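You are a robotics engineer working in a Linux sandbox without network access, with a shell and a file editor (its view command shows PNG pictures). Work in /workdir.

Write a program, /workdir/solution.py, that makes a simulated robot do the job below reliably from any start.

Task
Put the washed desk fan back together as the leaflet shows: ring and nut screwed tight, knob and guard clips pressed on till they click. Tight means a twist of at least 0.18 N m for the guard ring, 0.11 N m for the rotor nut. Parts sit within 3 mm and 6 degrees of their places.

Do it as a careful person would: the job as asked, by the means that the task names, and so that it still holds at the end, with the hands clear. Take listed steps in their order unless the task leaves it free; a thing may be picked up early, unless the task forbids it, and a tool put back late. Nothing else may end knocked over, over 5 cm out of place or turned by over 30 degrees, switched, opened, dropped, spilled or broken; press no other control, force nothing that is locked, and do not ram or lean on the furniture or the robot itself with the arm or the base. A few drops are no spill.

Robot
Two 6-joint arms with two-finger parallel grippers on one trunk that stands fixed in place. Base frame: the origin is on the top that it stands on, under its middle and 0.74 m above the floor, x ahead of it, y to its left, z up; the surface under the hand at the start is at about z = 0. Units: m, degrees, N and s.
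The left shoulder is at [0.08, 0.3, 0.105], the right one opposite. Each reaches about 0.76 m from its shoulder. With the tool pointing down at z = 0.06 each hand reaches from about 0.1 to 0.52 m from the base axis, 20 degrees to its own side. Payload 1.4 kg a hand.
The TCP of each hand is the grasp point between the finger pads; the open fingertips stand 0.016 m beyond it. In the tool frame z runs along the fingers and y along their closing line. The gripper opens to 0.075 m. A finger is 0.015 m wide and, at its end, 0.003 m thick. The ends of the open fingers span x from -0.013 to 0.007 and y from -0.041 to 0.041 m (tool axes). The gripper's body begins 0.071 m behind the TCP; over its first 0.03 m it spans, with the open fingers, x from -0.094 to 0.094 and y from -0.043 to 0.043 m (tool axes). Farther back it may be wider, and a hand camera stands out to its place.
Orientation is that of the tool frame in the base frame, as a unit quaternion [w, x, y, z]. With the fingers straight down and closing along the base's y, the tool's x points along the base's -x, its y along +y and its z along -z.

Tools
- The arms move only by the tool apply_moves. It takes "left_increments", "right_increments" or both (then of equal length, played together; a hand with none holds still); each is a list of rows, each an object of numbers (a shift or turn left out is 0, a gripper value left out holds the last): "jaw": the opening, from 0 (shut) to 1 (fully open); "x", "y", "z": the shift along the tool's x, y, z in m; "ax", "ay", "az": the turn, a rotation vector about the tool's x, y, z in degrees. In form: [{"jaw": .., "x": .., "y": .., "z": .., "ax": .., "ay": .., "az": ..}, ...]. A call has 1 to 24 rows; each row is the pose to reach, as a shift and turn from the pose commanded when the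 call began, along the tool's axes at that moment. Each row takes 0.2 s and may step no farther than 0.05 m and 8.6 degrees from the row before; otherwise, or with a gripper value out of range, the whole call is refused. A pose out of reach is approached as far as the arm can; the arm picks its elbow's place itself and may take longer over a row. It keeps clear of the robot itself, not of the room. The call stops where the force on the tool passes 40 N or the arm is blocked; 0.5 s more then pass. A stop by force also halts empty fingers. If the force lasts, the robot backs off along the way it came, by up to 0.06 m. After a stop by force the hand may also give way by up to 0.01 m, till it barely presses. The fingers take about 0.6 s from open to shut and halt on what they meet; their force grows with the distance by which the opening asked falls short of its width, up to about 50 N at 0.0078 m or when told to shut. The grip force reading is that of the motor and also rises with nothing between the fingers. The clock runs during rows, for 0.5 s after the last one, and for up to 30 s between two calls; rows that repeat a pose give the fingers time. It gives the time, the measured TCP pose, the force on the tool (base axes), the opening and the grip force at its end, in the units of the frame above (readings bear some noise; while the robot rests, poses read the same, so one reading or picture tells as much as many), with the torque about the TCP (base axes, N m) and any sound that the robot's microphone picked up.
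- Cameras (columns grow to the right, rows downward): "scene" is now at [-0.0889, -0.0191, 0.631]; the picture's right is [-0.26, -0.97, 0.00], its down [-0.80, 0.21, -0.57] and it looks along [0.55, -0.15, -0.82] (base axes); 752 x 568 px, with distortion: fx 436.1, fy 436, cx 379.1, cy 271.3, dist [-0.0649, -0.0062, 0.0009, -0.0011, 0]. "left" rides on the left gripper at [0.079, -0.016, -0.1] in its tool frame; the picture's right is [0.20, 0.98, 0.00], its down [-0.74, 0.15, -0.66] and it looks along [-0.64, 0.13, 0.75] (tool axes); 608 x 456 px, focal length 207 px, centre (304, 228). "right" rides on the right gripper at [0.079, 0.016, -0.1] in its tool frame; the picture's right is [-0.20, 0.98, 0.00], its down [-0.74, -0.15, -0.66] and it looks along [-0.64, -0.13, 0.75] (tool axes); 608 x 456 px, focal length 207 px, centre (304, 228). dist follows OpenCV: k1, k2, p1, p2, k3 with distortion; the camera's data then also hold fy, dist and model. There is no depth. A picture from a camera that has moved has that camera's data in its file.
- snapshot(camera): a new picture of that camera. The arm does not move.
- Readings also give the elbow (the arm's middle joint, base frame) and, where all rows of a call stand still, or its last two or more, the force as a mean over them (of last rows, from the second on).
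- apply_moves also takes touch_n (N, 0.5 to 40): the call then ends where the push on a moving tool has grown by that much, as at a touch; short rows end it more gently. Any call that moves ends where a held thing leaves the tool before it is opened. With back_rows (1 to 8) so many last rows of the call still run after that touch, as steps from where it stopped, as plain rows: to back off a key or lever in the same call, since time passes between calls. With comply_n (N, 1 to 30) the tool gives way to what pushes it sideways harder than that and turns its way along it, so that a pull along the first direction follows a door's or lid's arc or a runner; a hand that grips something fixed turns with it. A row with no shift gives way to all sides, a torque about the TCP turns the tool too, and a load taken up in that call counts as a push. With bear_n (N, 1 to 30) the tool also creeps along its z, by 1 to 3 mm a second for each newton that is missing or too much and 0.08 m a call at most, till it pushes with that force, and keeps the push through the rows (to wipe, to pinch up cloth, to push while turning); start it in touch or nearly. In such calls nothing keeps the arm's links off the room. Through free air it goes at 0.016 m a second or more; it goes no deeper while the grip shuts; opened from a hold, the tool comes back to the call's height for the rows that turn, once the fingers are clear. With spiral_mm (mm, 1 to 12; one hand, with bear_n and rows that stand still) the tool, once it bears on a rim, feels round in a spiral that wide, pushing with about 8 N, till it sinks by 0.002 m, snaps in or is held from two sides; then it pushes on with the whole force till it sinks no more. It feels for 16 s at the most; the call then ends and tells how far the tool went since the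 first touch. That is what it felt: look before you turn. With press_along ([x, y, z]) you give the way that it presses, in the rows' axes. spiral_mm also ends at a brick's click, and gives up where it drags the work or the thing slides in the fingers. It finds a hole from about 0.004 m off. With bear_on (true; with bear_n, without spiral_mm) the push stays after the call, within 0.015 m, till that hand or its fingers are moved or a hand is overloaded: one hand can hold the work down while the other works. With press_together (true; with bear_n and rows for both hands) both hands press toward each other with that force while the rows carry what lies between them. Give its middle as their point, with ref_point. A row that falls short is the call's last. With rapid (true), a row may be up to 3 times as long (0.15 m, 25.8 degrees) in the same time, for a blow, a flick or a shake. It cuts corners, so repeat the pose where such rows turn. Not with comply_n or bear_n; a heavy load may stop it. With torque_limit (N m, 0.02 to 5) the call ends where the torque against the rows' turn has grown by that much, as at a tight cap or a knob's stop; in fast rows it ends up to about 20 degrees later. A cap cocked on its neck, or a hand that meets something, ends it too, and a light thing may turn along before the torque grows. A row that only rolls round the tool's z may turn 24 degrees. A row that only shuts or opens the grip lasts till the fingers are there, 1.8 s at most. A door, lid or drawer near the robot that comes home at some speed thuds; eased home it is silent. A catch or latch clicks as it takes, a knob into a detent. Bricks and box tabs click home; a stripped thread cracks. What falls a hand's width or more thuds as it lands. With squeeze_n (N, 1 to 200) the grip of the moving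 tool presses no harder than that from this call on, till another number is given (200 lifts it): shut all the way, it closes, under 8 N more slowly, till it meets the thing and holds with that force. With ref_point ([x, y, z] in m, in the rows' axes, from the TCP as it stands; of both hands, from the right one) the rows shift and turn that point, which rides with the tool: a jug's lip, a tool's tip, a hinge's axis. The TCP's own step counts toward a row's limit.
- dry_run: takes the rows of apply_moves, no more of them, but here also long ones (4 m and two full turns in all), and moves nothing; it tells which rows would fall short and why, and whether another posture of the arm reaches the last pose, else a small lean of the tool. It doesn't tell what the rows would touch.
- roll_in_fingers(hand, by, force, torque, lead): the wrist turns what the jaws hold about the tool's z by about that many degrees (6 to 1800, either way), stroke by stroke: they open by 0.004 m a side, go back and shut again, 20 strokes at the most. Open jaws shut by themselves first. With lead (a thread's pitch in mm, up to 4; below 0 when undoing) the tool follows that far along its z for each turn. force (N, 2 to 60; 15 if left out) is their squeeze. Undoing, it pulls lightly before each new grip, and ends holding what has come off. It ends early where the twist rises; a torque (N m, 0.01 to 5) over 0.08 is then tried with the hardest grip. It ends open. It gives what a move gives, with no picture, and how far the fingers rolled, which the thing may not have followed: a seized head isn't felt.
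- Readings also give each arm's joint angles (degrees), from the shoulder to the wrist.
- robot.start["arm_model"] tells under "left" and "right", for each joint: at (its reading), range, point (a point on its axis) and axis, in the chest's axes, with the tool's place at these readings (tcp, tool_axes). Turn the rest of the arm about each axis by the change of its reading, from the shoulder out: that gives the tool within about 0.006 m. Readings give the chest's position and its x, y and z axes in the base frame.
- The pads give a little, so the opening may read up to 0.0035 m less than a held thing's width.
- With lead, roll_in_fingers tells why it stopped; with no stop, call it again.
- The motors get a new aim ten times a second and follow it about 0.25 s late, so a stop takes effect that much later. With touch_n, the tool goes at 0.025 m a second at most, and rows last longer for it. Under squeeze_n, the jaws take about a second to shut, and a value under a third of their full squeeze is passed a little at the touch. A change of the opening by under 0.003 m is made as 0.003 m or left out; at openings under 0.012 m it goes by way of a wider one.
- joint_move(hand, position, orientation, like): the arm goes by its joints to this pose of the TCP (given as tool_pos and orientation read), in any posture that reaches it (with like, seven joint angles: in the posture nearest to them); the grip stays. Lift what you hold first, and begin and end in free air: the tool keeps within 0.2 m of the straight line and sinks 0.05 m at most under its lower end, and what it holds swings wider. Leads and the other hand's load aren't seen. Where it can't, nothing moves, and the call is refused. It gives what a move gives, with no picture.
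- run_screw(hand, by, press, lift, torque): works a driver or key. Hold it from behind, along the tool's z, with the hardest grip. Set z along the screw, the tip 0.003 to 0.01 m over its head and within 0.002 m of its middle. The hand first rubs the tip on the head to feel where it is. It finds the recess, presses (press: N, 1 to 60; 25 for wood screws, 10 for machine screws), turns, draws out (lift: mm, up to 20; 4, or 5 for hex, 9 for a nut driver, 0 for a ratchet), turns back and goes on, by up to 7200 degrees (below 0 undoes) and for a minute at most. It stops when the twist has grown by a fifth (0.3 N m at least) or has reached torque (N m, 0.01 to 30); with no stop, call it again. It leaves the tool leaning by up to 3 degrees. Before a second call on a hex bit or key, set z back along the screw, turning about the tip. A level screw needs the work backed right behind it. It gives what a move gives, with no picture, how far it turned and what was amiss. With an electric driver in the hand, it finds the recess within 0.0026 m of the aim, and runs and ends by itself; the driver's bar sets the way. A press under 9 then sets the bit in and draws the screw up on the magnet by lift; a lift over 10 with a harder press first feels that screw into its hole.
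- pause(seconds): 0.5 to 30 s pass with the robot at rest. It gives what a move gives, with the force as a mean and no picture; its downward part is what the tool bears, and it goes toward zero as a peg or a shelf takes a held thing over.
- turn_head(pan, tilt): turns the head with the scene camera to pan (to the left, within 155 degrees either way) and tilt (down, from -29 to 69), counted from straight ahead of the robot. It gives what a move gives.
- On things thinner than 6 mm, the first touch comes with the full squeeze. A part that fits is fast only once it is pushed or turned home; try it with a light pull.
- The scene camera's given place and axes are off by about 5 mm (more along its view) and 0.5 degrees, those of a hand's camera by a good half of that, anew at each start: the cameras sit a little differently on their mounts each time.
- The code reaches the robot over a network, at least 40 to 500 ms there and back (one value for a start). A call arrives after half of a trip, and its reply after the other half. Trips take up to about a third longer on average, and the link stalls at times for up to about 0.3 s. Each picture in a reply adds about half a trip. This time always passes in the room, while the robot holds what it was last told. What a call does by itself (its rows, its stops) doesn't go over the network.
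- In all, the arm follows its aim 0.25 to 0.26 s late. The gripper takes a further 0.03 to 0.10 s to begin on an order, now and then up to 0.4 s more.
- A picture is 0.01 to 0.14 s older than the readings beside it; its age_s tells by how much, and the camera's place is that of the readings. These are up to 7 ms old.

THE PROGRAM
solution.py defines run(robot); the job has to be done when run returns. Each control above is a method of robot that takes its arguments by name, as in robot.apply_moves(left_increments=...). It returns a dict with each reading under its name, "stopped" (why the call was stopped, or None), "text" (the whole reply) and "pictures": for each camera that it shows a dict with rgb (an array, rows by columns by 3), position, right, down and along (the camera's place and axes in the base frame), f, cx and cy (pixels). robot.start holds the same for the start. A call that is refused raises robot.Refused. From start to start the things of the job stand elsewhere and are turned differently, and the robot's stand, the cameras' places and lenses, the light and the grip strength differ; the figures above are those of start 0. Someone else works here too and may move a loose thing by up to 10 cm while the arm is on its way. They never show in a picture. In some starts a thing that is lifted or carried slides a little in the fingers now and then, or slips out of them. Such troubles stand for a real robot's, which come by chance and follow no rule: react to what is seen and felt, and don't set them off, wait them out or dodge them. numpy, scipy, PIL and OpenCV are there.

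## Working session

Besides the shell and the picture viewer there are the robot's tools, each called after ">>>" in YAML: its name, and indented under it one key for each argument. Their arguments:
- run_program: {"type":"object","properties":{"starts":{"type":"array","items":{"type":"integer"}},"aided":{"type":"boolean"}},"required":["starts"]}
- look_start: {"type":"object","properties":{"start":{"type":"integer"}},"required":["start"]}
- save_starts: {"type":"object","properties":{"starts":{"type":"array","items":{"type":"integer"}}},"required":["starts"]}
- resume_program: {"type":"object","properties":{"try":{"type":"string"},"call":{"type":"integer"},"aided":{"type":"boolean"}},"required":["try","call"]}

Start 0 reads:
clock: 0.0
left_tool_pos: [0.3967, 0.2962, 0.1149]
left_orientation: [-0.009, -0.002, 1.0, -0.002]
left_ft_force: [-1.0, 0.4, -0.2]
left_wrist_torque: [-0.02, 0.0, 0.01]
left_finger_gap: 0.0749
left_grip_force: 0.0
left_joint angles: [0.4, 25.3, 0.0, 75.9, 79.7, 89.8, 0.6]
left_elbow: [0.193, 0.299, 0.3441]
right_tool_pos: [0.1882, -0.6237, 0.1185]
right_orientation: [0.0, 0.001, 1.0, -0.003]
right_ft_force: [0.3, 0.3, 0.2]
right_wrist_torque: [0.01, 0.03, 0.02]
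right_finger_gap: 0.0749
right_grip_force: 0.0
right_joint angles: [-61.9, 20.6, 0.0, 81.7, 77.3, 90.2, -61.8]
right_elbow: [0.1131, -0.4, 0.3519]
chest position: [0.0001, 0.0002, 0.105]
chest axes: [[1.0, 0.0, 0.0], [0.0, 1.0, 0.0], [0.0, 0.0, 1.0]]
head pan, tilt: [-15.0, 55.5]
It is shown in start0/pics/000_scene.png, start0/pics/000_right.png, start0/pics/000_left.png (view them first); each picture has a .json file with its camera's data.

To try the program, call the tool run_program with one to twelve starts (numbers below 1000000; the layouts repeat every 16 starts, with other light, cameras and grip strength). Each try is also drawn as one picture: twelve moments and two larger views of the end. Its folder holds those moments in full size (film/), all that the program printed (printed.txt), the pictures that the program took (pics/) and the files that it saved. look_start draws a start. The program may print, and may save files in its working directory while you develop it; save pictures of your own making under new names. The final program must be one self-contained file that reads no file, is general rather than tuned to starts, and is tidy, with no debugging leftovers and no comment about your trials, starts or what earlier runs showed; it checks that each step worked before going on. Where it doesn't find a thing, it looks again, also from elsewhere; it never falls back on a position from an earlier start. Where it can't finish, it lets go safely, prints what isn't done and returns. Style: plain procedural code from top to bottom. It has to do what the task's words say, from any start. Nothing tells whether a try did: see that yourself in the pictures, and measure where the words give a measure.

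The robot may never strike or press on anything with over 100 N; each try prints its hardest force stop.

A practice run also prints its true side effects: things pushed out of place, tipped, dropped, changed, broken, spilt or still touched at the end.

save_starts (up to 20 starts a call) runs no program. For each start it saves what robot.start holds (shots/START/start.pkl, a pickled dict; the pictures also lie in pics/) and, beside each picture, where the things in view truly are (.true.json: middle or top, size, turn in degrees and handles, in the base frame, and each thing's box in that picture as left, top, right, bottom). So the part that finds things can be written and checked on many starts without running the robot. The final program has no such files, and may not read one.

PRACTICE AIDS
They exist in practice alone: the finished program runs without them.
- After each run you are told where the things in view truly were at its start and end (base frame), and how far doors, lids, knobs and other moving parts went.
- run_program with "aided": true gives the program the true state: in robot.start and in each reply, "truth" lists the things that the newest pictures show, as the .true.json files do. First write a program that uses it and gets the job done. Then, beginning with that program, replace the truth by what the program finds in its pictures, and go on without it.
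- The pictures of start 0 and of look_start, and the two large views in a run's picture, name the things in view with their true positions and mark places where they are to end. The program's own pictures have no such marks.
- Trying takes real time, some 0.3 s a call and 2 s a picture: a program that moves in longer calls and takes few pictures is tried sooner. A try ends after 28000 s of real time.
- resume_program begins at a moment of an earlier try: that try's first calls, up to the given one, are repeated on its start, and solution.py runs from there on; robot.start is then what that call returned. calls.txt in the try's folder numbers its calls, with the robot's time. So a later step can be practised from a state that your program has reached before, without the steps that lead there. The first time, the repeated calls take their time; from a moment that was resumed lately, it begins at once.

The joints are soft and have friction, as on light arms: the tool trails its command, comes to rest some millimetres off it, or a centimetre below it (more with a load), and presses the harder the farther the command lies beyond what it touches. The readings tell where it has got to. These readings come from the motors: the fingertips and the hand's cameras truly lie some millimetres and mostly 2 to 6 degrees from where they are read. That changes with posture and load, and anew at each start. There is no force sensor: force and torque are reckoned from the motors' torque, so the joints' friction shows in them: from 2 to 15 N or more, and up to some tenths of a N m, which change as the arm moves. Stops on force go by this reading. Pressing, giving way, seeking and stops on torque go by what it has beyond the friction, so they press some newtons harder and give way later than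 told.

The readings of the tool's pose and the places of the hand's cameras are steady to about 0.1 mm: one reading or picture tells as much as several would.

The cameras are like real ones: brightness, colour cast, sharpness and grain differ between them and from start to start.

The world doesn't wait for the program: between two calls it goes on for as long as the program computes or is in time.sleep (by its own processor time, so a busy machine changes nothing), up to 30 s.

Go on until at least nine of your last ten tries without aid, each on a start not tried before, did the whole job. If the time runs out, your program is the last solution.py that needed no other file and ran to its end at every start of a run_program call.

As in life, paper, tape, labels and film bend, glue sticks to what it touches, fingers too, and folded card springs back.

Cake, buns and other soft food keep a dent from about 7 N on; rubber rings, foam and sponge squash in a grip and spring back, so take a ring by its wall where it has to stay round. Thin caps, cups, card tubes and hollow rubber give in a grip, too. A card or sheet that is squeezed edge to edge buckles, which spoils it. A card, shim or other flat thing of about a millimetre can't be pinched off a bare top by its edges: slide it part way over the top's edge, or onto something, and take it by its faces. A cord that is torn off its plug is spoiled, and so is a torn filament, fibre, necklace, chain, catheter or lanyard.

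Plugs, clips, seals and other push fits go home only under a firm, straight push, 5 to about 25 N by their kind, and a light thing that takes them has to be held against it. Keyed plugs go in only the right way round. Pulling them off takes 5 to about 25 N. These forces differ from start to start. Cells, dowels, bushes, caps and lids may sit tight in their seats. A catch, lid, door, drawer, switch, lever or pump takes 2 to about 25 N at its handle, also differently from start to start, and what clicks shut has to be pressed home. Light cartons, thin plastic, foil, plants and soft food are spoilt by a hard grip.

```bash
cd /workdir; ls -laR . | head -50; cat start0/pics/*.json; nproc; free -g; python3 -c "import cv2, scipy, numpy; print(cv2.__version__, scipy.__version__, numpy.__version__)"; python3 --version
```

```text
.:
total 16
drwxr-xr-x  4 agent agent 4096 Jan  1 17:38 .
drwxr-xr-x 22 root  root  4096 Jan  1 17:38 ..
drwxr-xr-x  2 agent agent 4096 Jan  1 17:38 pics
drwxr-xr-x  3 agent agent 4096 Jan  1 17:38 start0

./pics:
total 8
drwxr-xr-x 2 agent agent 4096 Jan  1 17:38 .
drwxr-xr-x 4 agent agent 4096 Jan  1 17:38 ..

./start0:
total 12
drwxr-xr-x 3 agent agent 4096 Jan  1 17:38 .
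drwxr-xr-x 4 agent agent 4096 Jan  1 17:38 ..
drwxr-xr-x 2 agent agent 4096 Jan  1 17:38 pics

./start0/pics:
total 1376
drwxr-xr-x 2 agent agent   4096 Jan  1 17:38 .
drwxr-xr-x 3 agent agent   4096 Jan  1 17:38 ..
-rw-r--r-- 1 agent agent    196 Jan  1  1970 000_left.json
-rw-r--r-- 1 agent agent 413494 Jan  1  1970 000_left.png
-rw-r--r-- 1 agent agent    200 Jan  1  1970 000_right.json
-rw-r--r-- 1 agent agent 410219 Jan  1  1970 000_right.png
-rw-r--r-- 1 agent agent    280 Jan  1  1970 000_scene.json
-rw-r--r-- 1 agent agent 559022 Jan  1  1970 000_scene.png
{"position": [0.319, 0.2803, 0.2164], "right": [-0.2047, 0.9789, 0.0006], "down": [0.7509, 0.1567, 0.6416], "along": [0.6279, 0.1318, -0.767], "f": 207.4, "cx": 304.0, "cy": 228.0, "age_s": 0.046}{"position": [0.1095, -0.6056, 0.2196], "right": [0.2059, 0.9786, -0.0073], "down": [0.7394, -0.1508, 0.6562], "along": [0.641, -0.1405, -0.7545], "f": 207.4, "cx": 304.0, "cy": 228.0, "age_s": 0.023}{"position": [-0.0889, -0.0191, 0.631], "right": [-0.2589, -0.9659, 0.0], "down": [-0.7962, 0.2134, -0.5662], "along": [0.5469, -0.1466, -0.8243], "f": 436.1, "cx": 379.1, "cy": 271.3, "fy": 436.0, "dist": [-0.0649, -0.0062, 0.0009, -0.0011, 0], "model": "radial", "age_s": 0.038}2
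               total        used        free      shared  buff/cache   available
Mem:               3           0           3           0           0           3
Swap:              0           0           0
4.12.0 1.16.1 2.3.5
Python 3.13.15
```

View /workdir/start0/pics/000_scene.png

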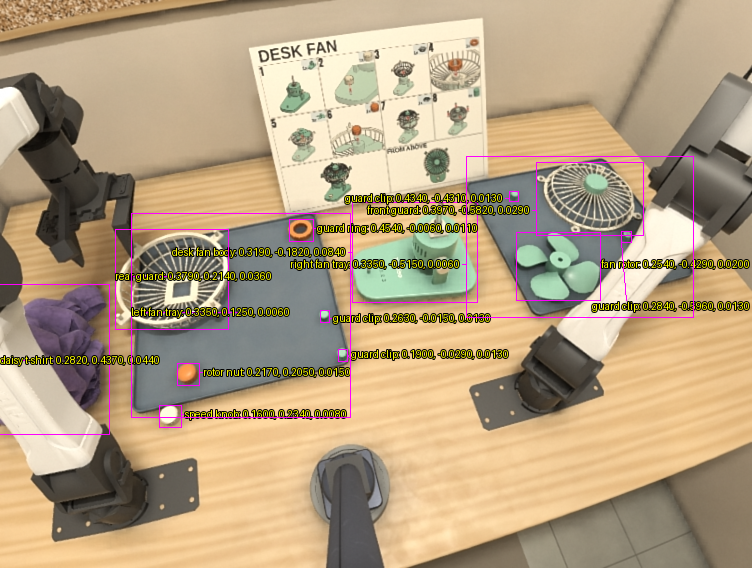

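View /workdir/start0/pics/000_right.png

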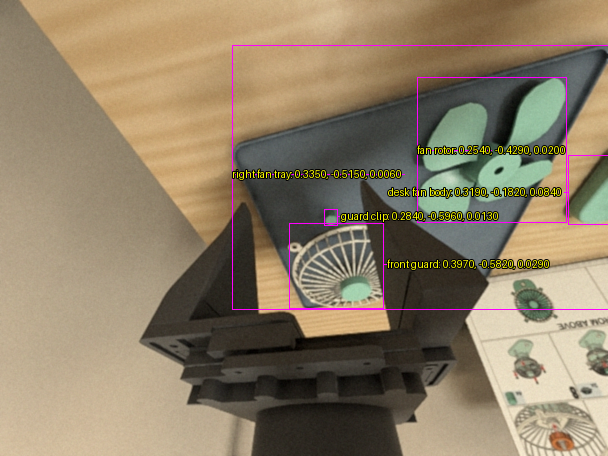

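View /workdir/start0/pics/000_left.png

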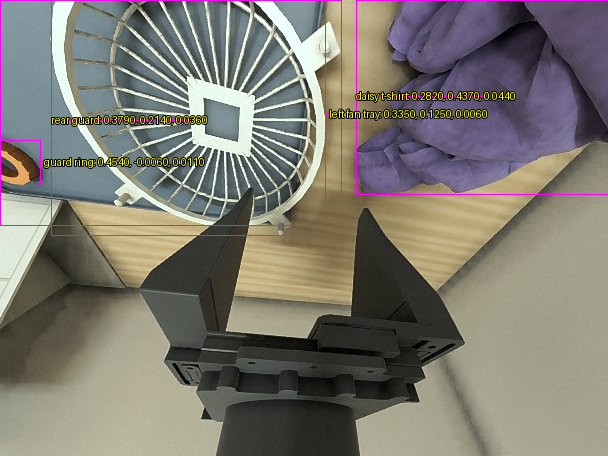

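>>> save_starts:
  starts: [0,1,2,3,4,5,6,7,8,9,10,11,12,13,14,15]

```text
shots/0: start.pkl, pics/000_scene.true.json, pics/000_right.true.json, pics/000_left.true.json
shots/1: start.pkl, pics/000_scene.true.json, pics/000_right.true.json, pics/000_left.true.json
shots/2: start.pkl, pics/000_scene.true.json, pics/000_right.true.json, pics/000_left.true.json
shots/3: start.pkl, pics/000_scene.true.json, pics/000_right.true.json, pics/000_left.true.json
shots/4: start.pkl, pics/000_scene.true.json, pics/000_right.true.json, pics/000_left.true.json
shots/5: start.pkl, pics/000_scene.true.json, pics/000_right.true.json, pics/000_left.true.json
shots/6: start.pkl, pics/000_scene.true.json, pics/000_right.true.json, pics/000_left.true.json
shots/7: start.pkl, pics/000_scene.true.json, pics/000_right.true.json, pics/000_left.true.json
shots/8: start.pkl, pics/000_scene.true.json, pics/000_right.true.json, pics/000_left.true.json
shots/9: start.pkl, pics/000_scene.true.json, pics/000_right.true.json, pics/000_left.true.json
shots/10: start.pkl, pics/000_scene.true.json, pics/000_right.true.json, pics/000_left.true.json
shots/11: start.pkl, pics/000_scene.true.json, pics/000_right.true.json, pics/000_left.true.json
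shots/12: start.pkl, pics/000_scene.true.json, pics/000_right.true.json, pics/000_left.true.json
shots/13: start.pkl, pics/000_scene.true.json, pics/000_right.true.json, pics/000_left.true.json
shots/14: start.pkl, pics/000_scene.true.json, pics/000_right.true.json, pics/000_left.true.json
shots/15: start.pkl, pics/000_scene.true.json, pics/000_right.true.json, pics/000_left.true.json
```

```bash
cd /workdir; ls -R shots/0; cat shots/0/pics/000_scene.true.json; echo; python3 -c "
import pickle
d=pickle.load(open('shots/0/start.pkl','rb'))
for k,v in d.items():
    if k=='pictures':
        for c,p in v.items(): print(c,{a:(b.shape if a=='rgb' else b) for a,b in p.items()})
    else: print(k,repr(v))
"
```

```text
shots/0:
pics
start.pkl

shots/0/pics:
000_left.json
000_left.png
000_left.true.json
000_right.json
000_right.png
000_right.true.json
000_scene.json
000_scene.png
000_scene.true.json
{"time_s": 0.0, "things": [{"name": "desk fan body", "centre": [0.319, -0.182, 0.084], "size": [0.141, 0.208, 0.168], "yaw": 177.0, "tilt": 0, "foot_top_z": [0.0, 0.168], "box": [352, 202, 477, 302]}, {"name": "rear guard", "centre": [0.379, 0.214, 0.036], "size": [0.178, 0.178, 0.062], "yaw": -5.0, "tilt": 0, "foot_top_z": [0.005, 0.067], "box": [115, 229, 228, 329]}, {"name": "fan rotor", "centre": [0.254, -0.429, 0.02], "size": [0.146, 0.146, 0.03], "yaw": -55.0, "tilt": 0, "foot_top_z": [0.005, 0.035], "box": [516, 232, 600, 300]}, {"name": "front guard", "centre": [0.397, -0.582, 0.029], "size": [0.178, 0.178, 0.048], "yaw": -90.0, "tilt": 0, "foot_top_z": [0.005, 0.053], "box": [536, 162, 643, 235]}, {"name": "speed knob", "centre": [0.16, 0.234, 0.008], "size": [0.026, 0.026, 0.016], "yaw": -177.0, "tilt": 0, "foot_top_z": [0.0, 0.016], "box": [159, 405, 181, 427]}, {"name":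 "guard ring", "centre": [0.454, -0.006, 0.011], "size": [0.042, 0.042, 0.012], "yaw": 166.0, "tilt": 0, "foot_top_z": [0.005, 0.017], "box": [289, 219, 313, 241]}, {"name": "rotor nut", "centre": [0.217, 0.205, 0.015], "size": [0.028, 0.028, 0.02], "yaw": 7.0, "tilt": 0, "foot_top_z": [0.005, 0.025], "box": [177, 363, 199, 385]}, {"name": "guard clip", "centre": [0.19, -0.029, 0.013], "size": [0.014, 0.014, 0.015], "yaw": -86.0, "tilt": 0, "foot_top_z": [0.005, 0.02], "box": [338, 349, 347, 361]}, {"name": "guard clip", "centre": [0.263, -0.015, 0.013], "size": [0.014, 0.014, 0.015], "yaw": 134.0, "tilt": 0, "foot_top_z": [0.005, 0.02], "box": [320, 310, 329, 322]}, {"name": "guard clip", "centre": [0.434, -0.431, 0.013], "size": [0.014, 0.014, 0.015], "yaw": 179.0, "tilt": 0, "foot_top_z": [0.005, 0.02], "box": [509, 191, 518, 201]}, {"name": "guard clip", "centre": [0.284, -0.596, 0.013], "size": [0.014, 0.014, 0.015], "yaw": 58.0, "tilt": 0, "foot_top_z": [0.005, 0.02], "box": [621, 231, 631, 242]}, {"name": "daisy t-shirt", "centre": [0.282, 0.437, 0.044], "corners": [[0.207, 0.5, 0.061], [0.211, 0.347, 0.003], [0.43, 0.372, 0.007], [0.383, 0.521, 0.002]], "top_z": 0.144, "own_corners": [[0.29, 0.343, 0.003], [0.264, 0.447, 0.002], [0.411, 0.356, 0.012], [0.223, 0.368, 0.001]], "lies_open": 0.12, "neck": [0.314, 0.547, 0.005], "box": [-35, 284, 109, 434]}, {"name": "right fan tray", "centre": [0.335, -0.515, 0.006], "size": [0.33, 0.32, 0.011], "yaw": -90.0, "tilt": 0, "foot_top_z": [0.0, 0.011], "box": [466, 156, 693, 317]}, {"name": "left fan tray", "centre": [0.335, 0.125, 0.006], "size": [0.33, 0.32, 0.011], "yaw": -90.0, "tilt": 0, "foot_top_z": [0.0, 0.011], "box": [131, 213, 350, 417]}]}
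stopped None
text 'clock: 0.0\nleft_tool_pos: [0.3967, 0.2962, 0.1149]\nleft_orientation: [-0.009, -0.002, 1.0, -0.002]\nleft_ft_force: [-1.0, 0.4, -0.2]\nleft_wrist_torque: [-0.02, 0.0, 0.01]\nleft_finger_gap: 0.0749\nleft_grip_force: 0.0\nleft_joint angles: [0.4, 25.3, 0.0, 75.9, 79.7, 89.8, 0.6]\nleft_elbow: [0.193, 0.299, 0.3441]\nright_tool_pos: [0.1882, -0.6237, 0.1185]\nright_orientation: [0.0, 0.001, 1.0, -0.003]\nright_ft_force: [0.3, 0.3, 0.2]\nright_wrist_torque: [0.01, 0.03, 0.02]\nright_finger_gap: 0.0749\nright_grip_force: 0.0\nright_joint angles: [-61.9, 20.6, 0.0, 81.7, 77.3, 90.2, -61.8]\nright_elbow: [0.1131, -0.4, 0.3519]\nchest position: [0.0001, 0.0002, 0.105]\nchest axes: [[1.0, 0.0, 0.0], [0.0, 1.0, 0.0], [0.0, 0.0, 1.0]]\nhead pan, tilt: [-15.0, 55.5]'
clock 0.0
left_tool_pos [0.3967, 0.2962, 0.1149]
left_orientation [-0.009, -0.002, 1.0, -0.002]
left_ft_force [-1.0, 0.4, -0.2]
left_wrist_torque [-0.02, 0.0, 0.01]
left_finger_gap 0.0749
left_grip_force 0.0
left_joint angles [0.4, 25.3, 0.0, 75.9, 79.7, 89.8, 0.6]
left_elbow [0.193, 0.299, 0.3441]
right_tool_pos [0.1882, -0.6237, 0.1185]
right_orientation [0.0, 0.001, 1.0, -0.003]
right_ft_force [0.3, 0.3, 0.2]
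right_wrist_torque [0.01, 0.03, 0.02]
right_finger_gap 0.0749
right_grip_force 0.0
right_joint angles [-61.9, 20.6, 0.0, 81.7, 77.3, 90.2, -61.8]
right_elbow [0.1131, -0.4, 0.3519]
chest position [0.0001, 0.0002, 0.105]
chest axes [[1.0, 0.0, 0.0], [0.0, 1.0, 0.0], [0.0, 0.0, 1.0]]
head pan, tilt [-15.0, 55.5]
scene {'position': array([-0.0889, -0.0191,  0.631 ]), 'right': array([-0.2589, -0.9659,  0.    ]), 'down': array([-0.7962,  0.2134, -0.5662]), 'along': array([ 0.5469, -0.1466, -0.8243]), 'f': 436.1, 'cx': 379.1, 'cy': 271.3, 'fy': 436.0, 'dist': array([-0.0649, -0.0062,  0.0009, -0.0011,  0.    ]), 'model': 'radial', 'age_s': 0.038, 'rgb': (568, 752, 3)}
right {'position': array([ 0.1095, -0.6056,  0.2196]), 'right': array([ 0.2059,  0.9786, -0.0073]), 'down': array([ 0.7394, -0.1508,  0.6562]), 'along': array([ 0.641 , -0.1405, -0.7545]), 'f': 207.4, 'cx': 304.0, 'cy': 228.0, 'age_s': 0.023, 'rgb': (456, 608, 3)}
left {'position': array([0.319 , 0.2803, 0.2164]), 'right': array([-2.047e-01,  9.789e-01,  6.000e-04]), 'down': array([0.7509, 0.1567, 0.6416]), 'along': array([ 0.6279,  0.1318, -0.767 ]), 'f': 207.4, 'cx': 304.0, 'cy': 228.0, 'age_s': 0.046, 'rgb': (456, 608, 3)}
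arm_model {'left': {'at': [0.44, 25.33, 0.0, 75.95, 79.74, 89.76, 0.61], 'range': [[-148.0, 173.0], [-88.0, 118.0], [0.0, 0.0], [2.0, 175.0], [-88.0, 88.0], [2.0, 178.0], [-118.0, 118.0]], 'point': [[0.06, 0.3, -0.0409], [0.08, 0.2998, 0.0], [0.08, 0.2998, 0.0], [0.1929, 0.299, 0.2387], [0.4449, 0.297, 0.2496], [0.4831, 0.2968, 0.1749], [0.443, 0.2969, 0.1403]], 'axis': [[0.0, 0.0, -1.0], [0.0076, 1.0, 0.0], [0.0, 0.0, 0.0], [0.0076, 1.0, 0.0], [0.0076, 1.0, 0.0], [0.9998, -0.0076, -0.0177], [0.0177, 0.0041, 0.9998]], 'slides': [False, False, False, False, False, False, False], 'tcp': [0.3967, 0.2963, 0.0101], 'tool_axes': [[-0.9998, -0.003, 0.0177], [-0.0031, 1.0, -0.004], [-0.0177, -0.0041, -0.9998]]}, 'right': {'at': [-61.89, 20.6, 0.0, 81.66, 77.35, 90.22, -61.78], 'range': [[-148.0, 173.0], [-88.0, 118.0], [0.0, 0.0], [2.0, 175.0], [-88.0, 88.0], [2.0, 178.0], [-118.0, 118.0]], 'point': [[0.06, -0.3, -0.0409], [0.0694, -0.3176, 0.0], [0.0694, -0.3176, 0.0], [0.1132, -0.3996, 0.2472], [0.232, -0.622, 0.2537], [0.2508, -0.6573, 0.18], [0.2322, -0.6227, 0.1445]], 'axis': [[0.0, 0.0, 1.0], [0.8821, 0.4711, 0.0], [0.0, 0.0, 0.0], [0.8821, 0.4711, 0.0], [0.8821, 0.4711, 0.0], [-0.4711, 0.882, -0.0068], [-0.0002, -0.0078, -1.0]], 'slides': [False, False, False, False, False, False, False], 'tcp': [0.1882, -0.6237, 0.0135], 'tool_axes': [[-1.0, 0.002, 0.0001], [0.002, 1.0, -0.0078], [-0.0002, -0.0078, -1.0]]}}
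```

```bash
cd /workdir; mkdir -p v; python3 -c "
import pickle,numpy as np,cv2
from PIL import Image
ims=[]
for s in range(16):
    d=pickle.load(open(f'shots/{s}/start.pkl','rb'))
    ims.append(d['pictures']['scene']['rgb'])
    print(s,d['pictures']['scene']['rgb'].shape,d['pictures']['scene']['position'],d['pictures']['scene']['f'],d['pictures']['left']['f'],d['pictures']['left']['rgb'].shape,d['text'].split('\n')[-1],d['left_tool_pos'],d['right_tool_pos'])
for k in range(4):
    a=np.vstack([np.hstack(ims[4*k:4*k+2]),np.hstack(ims[4*k+2:4*k+4])])
    Image.fromarray(a).save(f'v/sc{k}.png')
im=Image.fromarray(ims[0]).crop((240,0,500,230)).resize((1300,1150),Image.LANCZOS); im.save('v/leaf0.png')
"
python3 -c "
import json
for s in range(16):
    t=json.load(open(f'/workdir/shots/{s}/pics/000_scene.true.json'))
    print(s)
    for x in t['things']: print('   ',x['name'],x.get('centre'),x.get('size'),x.get('yaw'),x.get('tilt'))
"
```

```text
0 (568, 752, 3) [-0.0889 -0.0191  0.631 ] 436.1 207.4 (456, 608, 3) head pan, tilt: [-15.0, 55.5] [0.3967, 0.2962, 0.1149] [0.1882, -0.6237, 0.1185]
1 (568, 752, 3) [-0.0806 -0.0165  0.6411] 389.0 207.4 (456, 608, 3) head pan, tilt: [-11.8, 48.1] [0.3969, 0.2961, 0.1152] [0.3972, -0.2958, 0.1206]
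2 (568, 752, 3) [-0.0836 -0.0147  0.6365] 407.7 207.4 (456, 608, 3) head pan, tilt: [-10.9, 51.5] [0.3974, 0.2956, 0.1141] [0.3987, -0.2964, 0.1201]
3 (568, 752, 3) [-8.250e-02 -2.000e-04  6.359e-01] 428.3 207.4 (456, 608, 3) head pan, tilt: [-0.1, 51.8] [0.3985, 0.2957, 0.1183] [0.3965, -0.2973, 0.1224]
4 (568, 752, 3) [-0.0902  0.0124  0.6281] 413.0 207.4 (456, 608, 3) head pan, tilt: [10.1, 57.9] [0.398, 0.2957, 0.1102] [0.3973, -0.296, 0.1204]
5 (568, 752, 3) [-0.0857  0.0112  0.6329] 433.2 207.4 (456, 608, 3) head pan, tilt: [8.5, 54.1] [0.3958, 0.296, 0.1258] [0.3985, -0.2961, 0.1264]
6 (568, 752, 3) [-0.0825 -0.0147  0.6379] 410.1 207.4 (456, 608, 3) head pan, tilt: [-10.7, 50.4] [0.3984, 0.2968, 0.1169] [0.3958, -0.296, 0.1228]
7 (568, 752, 3) [-0.0891  0.0136  0.6294] 378.7 207.4 (456, 608, 3) head pan, tilt: [10.9, 56.8] [0.3981, 0.2954, 0.1179] [0.3992, -0.2962, 0.1267]
8 (568, 752, 3) [-0.087  -0.0105  0.6313] 410.7 207.4 (456, 608, 3) head pan, tilt: [-8.2, 55.4] [0.3953, 0.296, 0.1139] [0.3983, -0.2965, 0.1203]
9 (568, 752, 3) [-0.0862 -0.0024  0.6314] 389.8 207.4 (456, 608, 3) head pan, tilt: [-1.9, 55.3] [0.3962, 0.2961, 0.1158] [0.3968, -0.296, 0.1218]
10 (568, 752, 3) [-0.0795 -0.0173  0.6431] 392.2 207.4 (456, 608, 3) head pan, tilt: [-12.2, 46.7] [0.3963, 0.2958, 0.1149] [0.398, -0.2957, 0.1206]
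11 (568, 752, 3) [-0.0863 -0.0133  0.6327] 418.5 207.4 (456, 608, 3) head pan, tilt: [-10.3, 54.2] [0.3966, 0.2959, 0.1158] [0.3973, -0.2957, 0.1216]
12 (568, 752, 3) [-0.0789  0.0036  0.6412] 381.1 207.4 (456, 608, 3) head pan, tilt: [2.5, 48.0] [0.3979, 0.2959, 0.1143] [0.3976, -0.2958, 0.1206]
13 (568, 752, 3) [-0.0783  0.0076  0.6425] 427.7 207.4 (456, 608, 3) head pan, tilt: [5.4, 47.0] [0.3975, 0.296, 0.1154] [0.3975, -0.296, 0.1205]
14 (568, 752, 3) [-0.0783  0.0102  0.643 ] 395.2 207.4 (456, 608, 3) head pan, tilt: [7.1, 46.8] [0.3968, 0.2957, 0.1156] [0.3975, -0.2962, 0.1204]
15 (568, 752, 3) [-0.0824 -0.0015  0.636 ] 401.2 207.4 (456, 608, 3) head pan, tilt: [-1.1, 51.7] [0.395, 0.2961, 0.122] [0.3971, -0.296, 0.125]
0
    desk fan body [0.319, -0.182, 0.084] [0.141, 0.208, 0.168] 177.0 0
    rear guard [0.379, 0.214, 0.036] [0.178, 0.178, 0.062] -5.0 0
    fan rotor [0.254, -0.429, 0.02] [0.146, 0.146, 0.03] -55.0 0
    front guard [0.397, -0.582, 0.029] [0.178, 0.178, 0.048] -90.0 0
    speed knob [0.16, 0.234, 0.008] [0.026, 0.026, 0.016] -177.0 0
    guard ring [0.454, -0.006, 0.011] [0.042, 0.042, 0.012] 166.0 0
    rotor nut [0.217, 0.205, 0.015] [0.028, 0.028, 0.02] 7.0 0
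    guard clip [0.19, -0.029, 0.013] [0.014, 0.014, 0.015] -86.0 0
    guard clip [0.263, -0.015, 0.013] [0.014, 0.014, 0.015] 134.0 0
    guard clip [0.434, -0.431, 0.013] [0.014, 0.014, 0.015] 179.0 0
    guard clip [0.284, -0.596, 0.013] [0.014, 0.014, 0.015] 58.0 0
    daisy t-shirt [0.282, 0.437, 0.044] None None None
    right fan tray [0.335, -0.515, 0.006] [0.33, 0.32, 0.011] -90.0 0
    left fan tray [0.335, 0.125, 0.006] [0.33, 0.32, 0.011] -90.0 0
1
    desk fan body [0.367, -0.091, 0.084] [0.141, 0.208, 0.168] -105.0 0
    rear guard [0.453, 0.274, 0.037] [0.178, 0.178, 0.062] 89.0 2
    fan rotor [0.254, -0.329, 0.02] [0.146, 0.146, 0.03] -55.0 0
    front guard [0.397, -0.482, 0.029] [0.178, 0.178, 0.048] -90.0 0
    speed knob [0.264, 0.343, 0.013] [0.026, 0.026, 0.016] -144.0 0
    guard ring [0.391, 0.104, 0.011] [0.042, 0.042, 0.012] -122.0 0
    rotor nut [0.243, 0.212, 0.015] [0.028, 0.028, 0.02] 129.0 0
    guard clip [0.197, 0.124, 0.013] [0.014, 0.014, 0.015] 125.0 0
    guard clip [0.235, 0.146, 0.013] [0.014, 0.014, 0.015] 52.0 0
    guard clip [0.27, -0.569, 0.013] [0.014, 0.014, 0.015] 18.0 0
    guard clip [0.211, -0.498, 0.013] [0.014, 0.014, 0.015] 91.0 0
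    left fan tray [0.335, 0.225, 0.006] [0.33, 0.32, 0.011] -90.0 0
    right fan tray [0.335, -0.415, 0.006] [0.33, 0.32, 0.011] -90.0 0
    daisy t-shirt [0.282, 0.537, 0.044] None None None
    desk fan leaflet [0.597, -0.095, 0.133] [0.42, 0.193, 0.265] -90.0 0
2
    desk fan body [0.399, -0.131, 0.084] [0.141, 0.208, 0.168] 100.0 0
    rear guard [0.457, 0.259, 0.036] [0.178, 0.178, 0.062] -164.0 0
    fan rotor [0.304, -0.379, 0.02] [0.146, 0.146, 0.03] -55.0 0
    front guard [0.447, -0.532, 0.029] [0.178, 0.178, 0.048] -90.0 0
    speed knob [0.492, 0.132, 0.013] [0.026, 0.026, 0.016] 99.0 0
    guard ring [0.462, 0.061, 0.011] [0.042, 0.042, 0.012] -84.0 0
    rotor nut [0.279, 0.17, 0.015] [0.028, 0.028, 0.02] 98.0 0
    guard clip [0.223, 0.213, 0.013] [0.014, 0.014, 0.015] -129.0 0
    guard clip [0.33, 0.235, 0.013] [0.014, 0.014, 0.015] -33.0 0
    guard clip [0.259, -0.545, 0.013] [0.014, 0.014, 0.015] -134.0 0
    guard clip [0.26, -0.6, 0.013] [0.014, 0.014, 0.015] 126.0 0
    left fan tray [0.36, 0.16, 0.006] [0.33, 0.32, 0.011] -84.0 0
    right fan tray [0.385, -0.465, 0.006] [0.33, 0.32, 0.011] -90.0 0
    daisy t-shirt [0.332, 0.487, 0.044] None None None
    desk fan leaflet [0.647, -0.145, 0.133] [0.42, 0.193, 0.265] -90.0 0
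3
    desk fan body [0.422, -0.052, 0.084] [0.141, 0.208, 0.168] -90.0 0
    rear guard [0.376, 0.378, 0.036] [0.178, 0.178, 0.062] -179.0 0
    fan rotor [0.304, -0.279, 0.02] [0.146, 0.146, 0.03] -55.0 0
    front guard [0.447, -0.432, 0.029] [0.178, 0.178, 0.048] -90.0 0
    speed knob [0.245, 0.217, 0.013] [0.026, 0.026, 0.016] -8.0 0
    guard ring [0.475, 0.165, 0.011] [0.042, 0.042, 0.012] -90.0 0
    rotor nut [0.407, 0.185, 0.015] [0.028, 0.028, 0.02] -52.0 0
    guard clip [0.202, 0.264, 0.007] [0.014, 0.014, 0.015] 85.0 87
    guard clip [0.329, 0.165, 0.013] [0.014, 0.014, 0.015] 155.0 0
    guard clip [0.464, -0.311, 0.013] [0.014, 0.014, 0.015] 121.0 0
    guard clip [0.327, -0.431, 0.013] [0.014, 0.014, 0.015] -129.0 0
    left fan tray [0.385, 0.275, 0.006] [0.33, 0.32, 0.011] -90.0 0
    right fan tray [0.385, -0.365, 0.006] [0.33, 0.32, 0.011] -90.0 0
    daisy t-shirt [0.332, 0.587, 0.044] None None None
    desk fan leaflet [0.647, -0.045, 0.133] [0.42, 0.193, 0.265] -90.0 0
4
    desk fan body [0.391, 0.175, 0.084] [0.141, 0.208, 0.168] 87.0 0
    rear guard [0.42, 0.571, 0.036] [0.178, 0.178, 0.062] 18.0 0
    fan rotor [0.304, -0.079, 0.02] [0.146, 0.146, 0.03] -55.0 0
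    front guard [0.447, -0.232, 0.029] [0.178, 0.178, 0.048] -90.0 0
    speed knob [0.27, 0.328, 0.013] [0.026, 0.026, 0.016] 0.0 0
    guard ring [0.451, 0.375, 0.011] [0.042, 0.042, 0.012] -16.0 0
    rotor nut [0.344, 0.414, 0.015] [0.028, 0.028, 0.02] -117.0 0
    guard clip [0.245, 0.544, 0.013] [0.014, 0.014, 0.015] -123.0 0
    guard clip [0.304, 0.321, 0.013] [0.014, 0.014, 0.015] 86.0 0
    guard clip [0.211, -0.231, 0.008] [0.014, 0.014, 0.015] -179.0 0
    guard clip [0.517, -0.113, 0.013] [0.014, 0.014, 0.015] 96.0 0
    right fan tray [0.385, -0.165, 0.006] [0.33, 0.32, 0.011] -90.0 0
    left fan tray [0.385, 0.475, 0.006] [0.33, 0.32, 0.011] -90.0 0
    desk fan leaflet [0.647, 0.155, 0.133] [0.42, 0.193, 0.265] -90.0 0
5
    desk fan body [0.412, 0.202, 0.084] [0.141, 0.208, 0.168] -83.0 0
    rear guard [0.443, 0.537, 0.036] [0.178, 0.178, 0.062] -90.0 0
    fan rotor [0.304, -0.079, 0.02] [0.146, 0.146, 0.03] -55.0 0
    front guard [0.447, -0.232, 0.029] [0.178, 0.178, 0.048] -90.0 0
    speed knob [0.268, 0.444, 0.013] [0.026, 0.026, 0.016] -163.0 0
    guard ring [0.477, 0.337, 0.011] [0.042, 0.042, 0.012] -118.0 0
    rotor nut [0.415, 0.358, 0.015] [0.028, 0.028, 0.02] -86.0 0
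    guard clip [0.368, 0.385, 0.013] [0.014, 0.014, 0.015] 19.0 0
    guard clip [0.306, 0.355, 0.013] [0.014, 0.014, 0.015] 169.0 0
    guard clip [0.458, -0.09, 0.013] [0.014, 0.014, 0.015] -23.0 0
    guard clip [0.245, -0.217, 0.013] [0.014, 0.014, 0.015] 23.0 0
    right fan tray [0.385, -0.165, 0.006] [0.33, 0.32, 0.011] -90.0 0
    left fan tray [0.385, 0.475, 0.006] [0.33, 0.32, 0.011] -90.0 0
    desk fan leaflet [0.647, 0.155, 0.133] [0.42, 0.193, 0.265] -90.0 0
6
    desk fan body [0.42, -0.087, 0.084] [0.141, 0.208, 0.168] 90.0 0
    rear guard [0.398, 0.289, 0.036] [0.178, 0.178, 0.062] -91.0 0
    fan rotor [0.304, -0.379, 0.02] [0.146, 0.146, 0.03] -55.0 0
    front guard [0.447, -0.532, 0.029] [0.178, 0.178, 0.048] -90.0 0
    speed knob [0.447, 0.155, 0.013] [0.026, 0.026, 0.016] 129.0 0
    guard ring [0.433, 0.078, 0.011] [0.042, 0.042, 0.012] 33.0 0
    rotor nut [0.512, 0.136, 0.015] [0.028, 0.028, 0.02] -95.0 0
    guard clip [0.332, 0.166, 0.013] [0.014, 0.014, 0.015] -81.0 0
    guard clip [0.253, 0.218, 0.013] [0.014, 0.014, 0.015] 56.0 0
    guard clip [0.238, -0.608, 0.013] [0.014, 0.014, 0.015] -178.0 0
    guard clip [0.279, -0.548, 0.013] [0.014, 0.014, 0.015] 7.0 0
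    left fan tray [0.385, 0.175, 0.006] [0.33, 0.32, 0.011] -90.0 0
    right fan tray [0.385, -0.465, 0.006] [0.33, 0.32, 0.011] -90.0 0
    daisy t-shirt [0.332, 0.487, 0.044] None None None
    desk fan leaflet [0.648, -0.164, 0.133] [0.42, 0.193, 0.265] -90.0 0
7
    desk fan body [0.41, 0.186, 0.084] [0.141, 0.208, 0.168] -88.0 0
    rear guard [0.449, 0.523, 0.036] [0.178, 0.178, 0.062] -6.0 0
    fan rotor [0.304, -0.079, 0.02] [0.146, 0.146, 0.03] -55.0 0
    front guard [0.447, -0.232, 0.029] [0.178, 0.178, 0.048] -90.0 0
    speed knob [0.253, 0.551, 0.013] [0.026, 0.026, 0.016] 30.0 0
    guard ring [0.475, 0.365, 0.011] [0.042, 0.042, 0.012] -90.0 0
    rotor nut [0.41, 0.386, 0.015] [0.028, 0.028, 0.02] 18.0 0
    guard clip [0.321, 0.453, 0.013] [0.014, 0.014, 0.015] -171.0 0
    guard clip [0.388, 0.297, 0.008] [0.014, 0.014, 0.015] 40.0 0
    guard clip [0.243, -0.316, 0.013] [0.014, 0.014, 0.015] 16.0 0
    guard clip [0.482, -0.12, 0.013] [0.014, 0.014, 0.015] 16.0 0
    right fan tray [0.385, -0.165, 0.006] [0.33, 0.32, 0.011] -90.0 0
    left fan tray [0.385, 0.475, 0.006] [0.33, 0.32, 0.011] -90.0 0
    desk fan leaflet [0.647, 0.155, 0.133] [0.42, 0.193, 0.265] -90.0 0
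8
    desk fan body [0.364, -0.055, 0.084] [0.141, 0.208, 0.168] -95.0 0
    rear guard [0.429, 0.293, 0.036] [0.178, 0.178, 0.062] 109.0 0
    fan rotor [0.254, -0.329, 0.02] [0.146, 0.146, 0.03] -55.0 0
    front guard [0.397, -0.482, 0.029] [0.178, 0.178, 0.048] -90.0 0
    speed knob [0.227, 0.215, 0.013] [0.026, 0.026, 0.016] -168.0 0
    guard ring [0.392, 0.124, 0.011] [0.042, 0.042, 0.012] 171.0 0
    rotor nut [0.272, 0.222, 0.015] [0.028, 0.028, 0.02] 80.0 0
    guard clip [0.329, 0.154, 0.013] [0.014, 0.014, 0.015] 82.0 0
    guard clip [0.198, 0.108, 0.013] [0.014, 0.014, 0.015] -157.0 0
    guard clip [0.271, -0.564, 0.013] [0.014, 0.014, 0.015] 148.0 0
    guard clip [0.225, -0.594, 0.008] [0.014, 0.014, 0.015] 138.0 0
    left fan tray [0.335, 0.225, 0.006] [0.33, 0.32, 0.011] -90.0 0
    right fan tray [0.335, -0.415, 0.006] [0.33, 0.32, 0.011] -90.0 0
    daisy t-shirt [0.282, 0.537, 0.044] None None None
    desk fan leaflet [0.597, -0.095, 0.133] [0.42, 0.193, 0.265] -90.0 0
9
    desk fan body [0.409, -0.045, 0.084] [0.141, 0.208, 0.168] -81.0 0
    rear guard [0.371, 0.378, 0.036] [0.178, 0.178, 0.062] 87.0 0
    fan rotor [0.304, -0.279, 0.02] [0.146, 0.146, 0.03] -55.0 0
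    front guard [0.447, -0.432, 0.029] [0.178, 0.178, 0.048] -90.0 0
    speed knob [0.238, 0.224, 0.013] [0.026, 0.026, 0.016] 77.0 0
    guard ring [0.5, 0.086, 0.006] [0.042, 0.042, 0.012] -31.0 0
    rotor nut [0.4, 0.18, 0.015] [0.028, 0.028, 0.02] 170.0 0
    guard clip [0.213, 0.339, 0.013] [0.014, 0.014, 0.015] -178.0 0
    guard clip [0.244, 0.281, 0.013] [0.014, 0.014, 0.015] 8.0 0
    guard clip [0.504, -0.287, 0.013] [0.014, 0.014, 0.015] 3.0 0
    guard clip [0.301, -0.494, 0.013] [0.014, 0.014, 0.015] -70.0 0
    left fan tray [0.357, 0.294, 0.006] [0.33, 0.32, 0.011] -83.0 0
    right fan tray [0.385, -0.365, 0.006] [0.33, 0.32, 0.011] -90.0 0
    daisy t-shirt [0.332, 0.587, 0.044] None None None
    desk fan leaflet [0.647, -0.045, 0.133] [0.42, 0.193, 0.265] -90.0 0
10
    desk fan body [0.423, -0.152, 0.084] [0.141, 0.208, 0.168] -82.0 0
    rear guard [0.441, 0.268, 0.036] [0.178, 0.178, 0.062] -99.0 0
    fan rotor [0.304, -0.379, 0.02] [0.146, 0.146, 0.03] -55.0 0
    front guard [0.447, -0.532, 0.029] [0.178, 0.178, 0.048] -90.0 0
    speed knob [0.217, -0.002, 0.008] [0.026, 0.026, 0.016] 21.0 0
    guard ring [0.498, -0.014, 0.006] [0.042, 0.042, 0.012] 117.0 0
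    rotor nut [0.261, 0.268, 0.015] [0.028, 0.028, 0.02] -10.0 0
    guard clip [0.213, 0.151, 0.008] [0.014, 0.014, 0.015] -59.0 0
    guard clip [0.287, 0.133, 0.013] [0.014, 0.014, 0.015] -9.0 0
    guard clip [0.239, -0.654, 0.007] [0.014, 0.014, 0.015] -174.0 87
    guard clip [0.276, -0.658, 0.007] [0.014, 0.014, 0.015] -1.0 87
    left fan tray [0.385, 0.175, 0.006] [0.33, 0.32, 0.011] -90.0 0
    right fan tray [0.385, -0.465, 0.006] [0.33, 0.32, 0.011] -90.0 0
    daisy t-shirt [0.332, 0.487, 0.044] None None None
    desk fan leaflet [0.647, -0.145, 0.133] [0.42, 0.193, 0.265] -90.0 0
11
    desk fan body [0.394, -0.112, 0.084] [0.141, 0.208, 0.168] 72.0 0
    rear guard [0.383, 0.27, 0.036] [0.178, 0.178, 0.062] -85.0 0
    fan rotor [0.304, -0.379, 0.02] [0.146, 0.146, 0.03] -55.0 0
    front guard [0.447, -0.532, 0.029] [0.178, 0.178, 0.048] -90.0 0
    speed knob [0.509, 0.153, 0.013] [0.026, 0.026, 0.016] -125.0 0
    guard ring [0.483, 0.068, 0.011] [0.042, 0.042, 0.012] -39.0 0
    rotor nut [0.442, 0.137, 0.015] [0.028, 0.028, 0.02] 177.0 0
    guard clip [0.237, 0.274, 0.013] [0.014, 0.014, 0.015] 167.0 0
    guard clip [0.384, 0.156, 0.013] [0.014, 0.014, 0.015] -125.0 0
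    guard clip [0.214, -0.502, 0.008] [0.014, 0.014, 0.015] -4.0 0
    guard clip [0.318, -0.553, 0.013] [0.014, 0.014, 0.015] 32.0 0
    left fan tray [0.374, 0.185, 0.006] [0.33, 0.32, 0.011] -86.0 0
    right fan tray [0.385, -0.465, 0.006] [0.33, 0.32, 0.011] -90.0 0
    daisy t-shirt [0.332, 0.487, 0.044] None None None
    desk fan leaflet [0.647, -0.145, 0.133] [0.42, 0.193, 0.265] -90.0 0
12
    desk fan body [0.427, -0.057, 0.084] [0.141, 0.208, 0.168] -87.0 0
    rear guard [0.458, 0.343, 0.036] [0.178, 0.178, 0.062] -57.0 0
    fan rotor [0.304, -0.279, 0.02] [0.146, 0.146, 0.03] -55.0 0
    front guard [0.447, -0.432, 0.029] [0.178, 0.178, 0.048] -90.0 0
    speed knob [0.244, 0.142, 0.013] [0.026, 0.026, 0.016] -44.0 0
    guard ring [0.462, 0.154, 0.011] [0.042, 0.042, 0.012] -91.0 0
    rotor nut [0.309, 0.183, 0.015] [0.028, 0.028, 0.02] 62.0 0
    guard clip [0.232, 0.33, 0.013] [0.014, 0.014, 0.015] 83.0 0
    guard clip [0.232, 0.296, 0.013] [0.014, 0.014, 0.015] 53.0 0
    guard clip [0.318, -0.462, 0.013] [0.014, 0.014, 0.015] 32.0 0
    guard clip [0.31, -0.412, 0.013] [0.014, 0.014, 0.015] 25.0 0
    left fan tray [0.374, 0.265, 0.006] [0.33, 0.32, 0.011] -91.0 0
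    right fan tray [0.385, -0.365, 0.006] [0.33, 0.32, 0.011] -90.0 0
    daisy t-shirt [0.332, 0.587, 0.044] None None None
    desk fan leaflet [0.647, -0.045, 0.133] [0.42, 0.193, 0.265] -90.0 0
13
    desk fan body [0.419, 0.2, 0.084] [0.141, 0.208, 0.168] -88.0 0
    rear guard [0.443, 0.537, 0.036] [0.178, 0.178, 0.062] -90.0 0
    fan rotor [0.304, -0.079, 0.02] [0.146, 0.146, 0.03] -55.0 0
    front guard [0.447, -0.232, 0.029] [0.178, 0.178, 0.048] -90.0 0
    speed knob [0.385, 0.343, 0.013] [0.026, 0.026, 0.016] 114.0 0
    guard ring [0.475, 0.365, 0.011] [0.042, 0.042, 0.012] -90.0 0
    rotor nut [0.339, 0.391, 0.015] [0.028, 0.028, 0.02] 90.0 0
    guard clip [0.261, 0.461, 0.013] [0.014, 0.014, 0.015] -66.0 0
    guard clip [0.22, 0.298, 0.008] [0.014, 0.014, 0.015] -55.0 0
    guard clip [0.212, -0.313, 0.008] [0.014, 0.014, 0.015] 132.0 0
    guard clip [0.335, -0.222, 0.013] [0.014, 0.014, 0.015] -56.0 0
    right fan tray [0.385, -0.165, 0.006] [0.33, 0.32, 0.011] -90.0 0
    left fan tray [0.385, 0.475, 0.006] [0.33, 0.32, 0.011] -90.0 0
    desk fan leaflet [0.647, 0.155, 0.133] [0.42, 0.193, 0.265] -90.0 0
14
    desk fan body [0.415, 0.162, 0.084] [0.141, 0.208, 0.168] -93.0 0
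    rear guard [0.492, 0.547, 0.036] [0.178, 0.178, 0.062] -37.0 0
    fan rotor [0.304, -0.079, 0.02] [0.146, 0.146, 0.03] -55.0 0
    front guard [0.447, -0.232, 0.029] [0.178, 0.178, 0.048] -90.0 0
    guard ring [0.451, 0.372, 0.011] [0.042, 0.042, 0.012] 85.0 0
    rotor nut [0.321, 0.36, 0.015] [0.028, 0.028, 0.02] -23.0 0
    guard clip [0.263, 0.297, 0.008] [0.014, 0.014, 0.015] 14.0 0
    guard clip [0.296, 0.401, 0.013] [0.014, 0.014, 0.015] 89.0 0
    guard clip [0.211, -0.334, 0.008] [0.014, 0.014, 0.015] -108.0 0
    guard clip [0.254, -0.215, 0.013] [0.014, 0.014, 0.015] -64.0 0
    right fan tray [0.385, -0.165, 0.006] [0.33, 0.32, 0.011] -90.0 0
    left fan tray [0.385, 0.475, 0.006] [0.33, 0.32, 0.011] -90.0 0
    desk fan leaflet [0.647, 0.155, 0.133] [0.42, 0.193, 0.265] -90.0 0
15
    desk fan body [0.422, -0.08, 0.084] [0.141, 0.208, 0.168] 95.0 0
    rear guard [0.365, 0.378, 0.036] [0.178, 0.178, 0.062] 2.0 0
    fan rotor [0.292, -0.298, 0.02] [0.146, 0.146, 0.03] -53.0 0
    front guard [0.44, -0.446, 0.029] [0.178, 0.178, 0.048] -88.0 0
    speed knob [0.376, 0.168, 0.013] [0.026, 0.026, 0.016] -88.0 0
    guard ring [0.442, 0.164, 0.011] [0.042, 0.042, 0.012] -74.0 0
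    rotor nut [0.301, 0.137, 0.015] [0.028, 0.028, 0.02] -35.0 0
    guard clip [0.24, 0.128, 0.013] [0.014, 0.014, 0.015] 4.0 0
    guard clip [0.269, 0.245, 0.013] [0.014, 0.014, 0.015] -86.0 0
    guard clip [0.317, -0.532, 0.013] [0.014, 0.014, 0.015] -37.0 0
    left fan tray [0.368, 0.272, 0.006] [0.33, 0.32, 0.011] -87.0 0
    right fan tray [0.376, -0.381, 0.006] [0.33, 0.32, 0.011] -88.0 0
    daisy t-shirt [0.332, 0.587, 0.044] None None None
    desk fan leaflet [0.647, -0.045, 0.133] [0.42, 0.193, 0.265] -90.0 0
```

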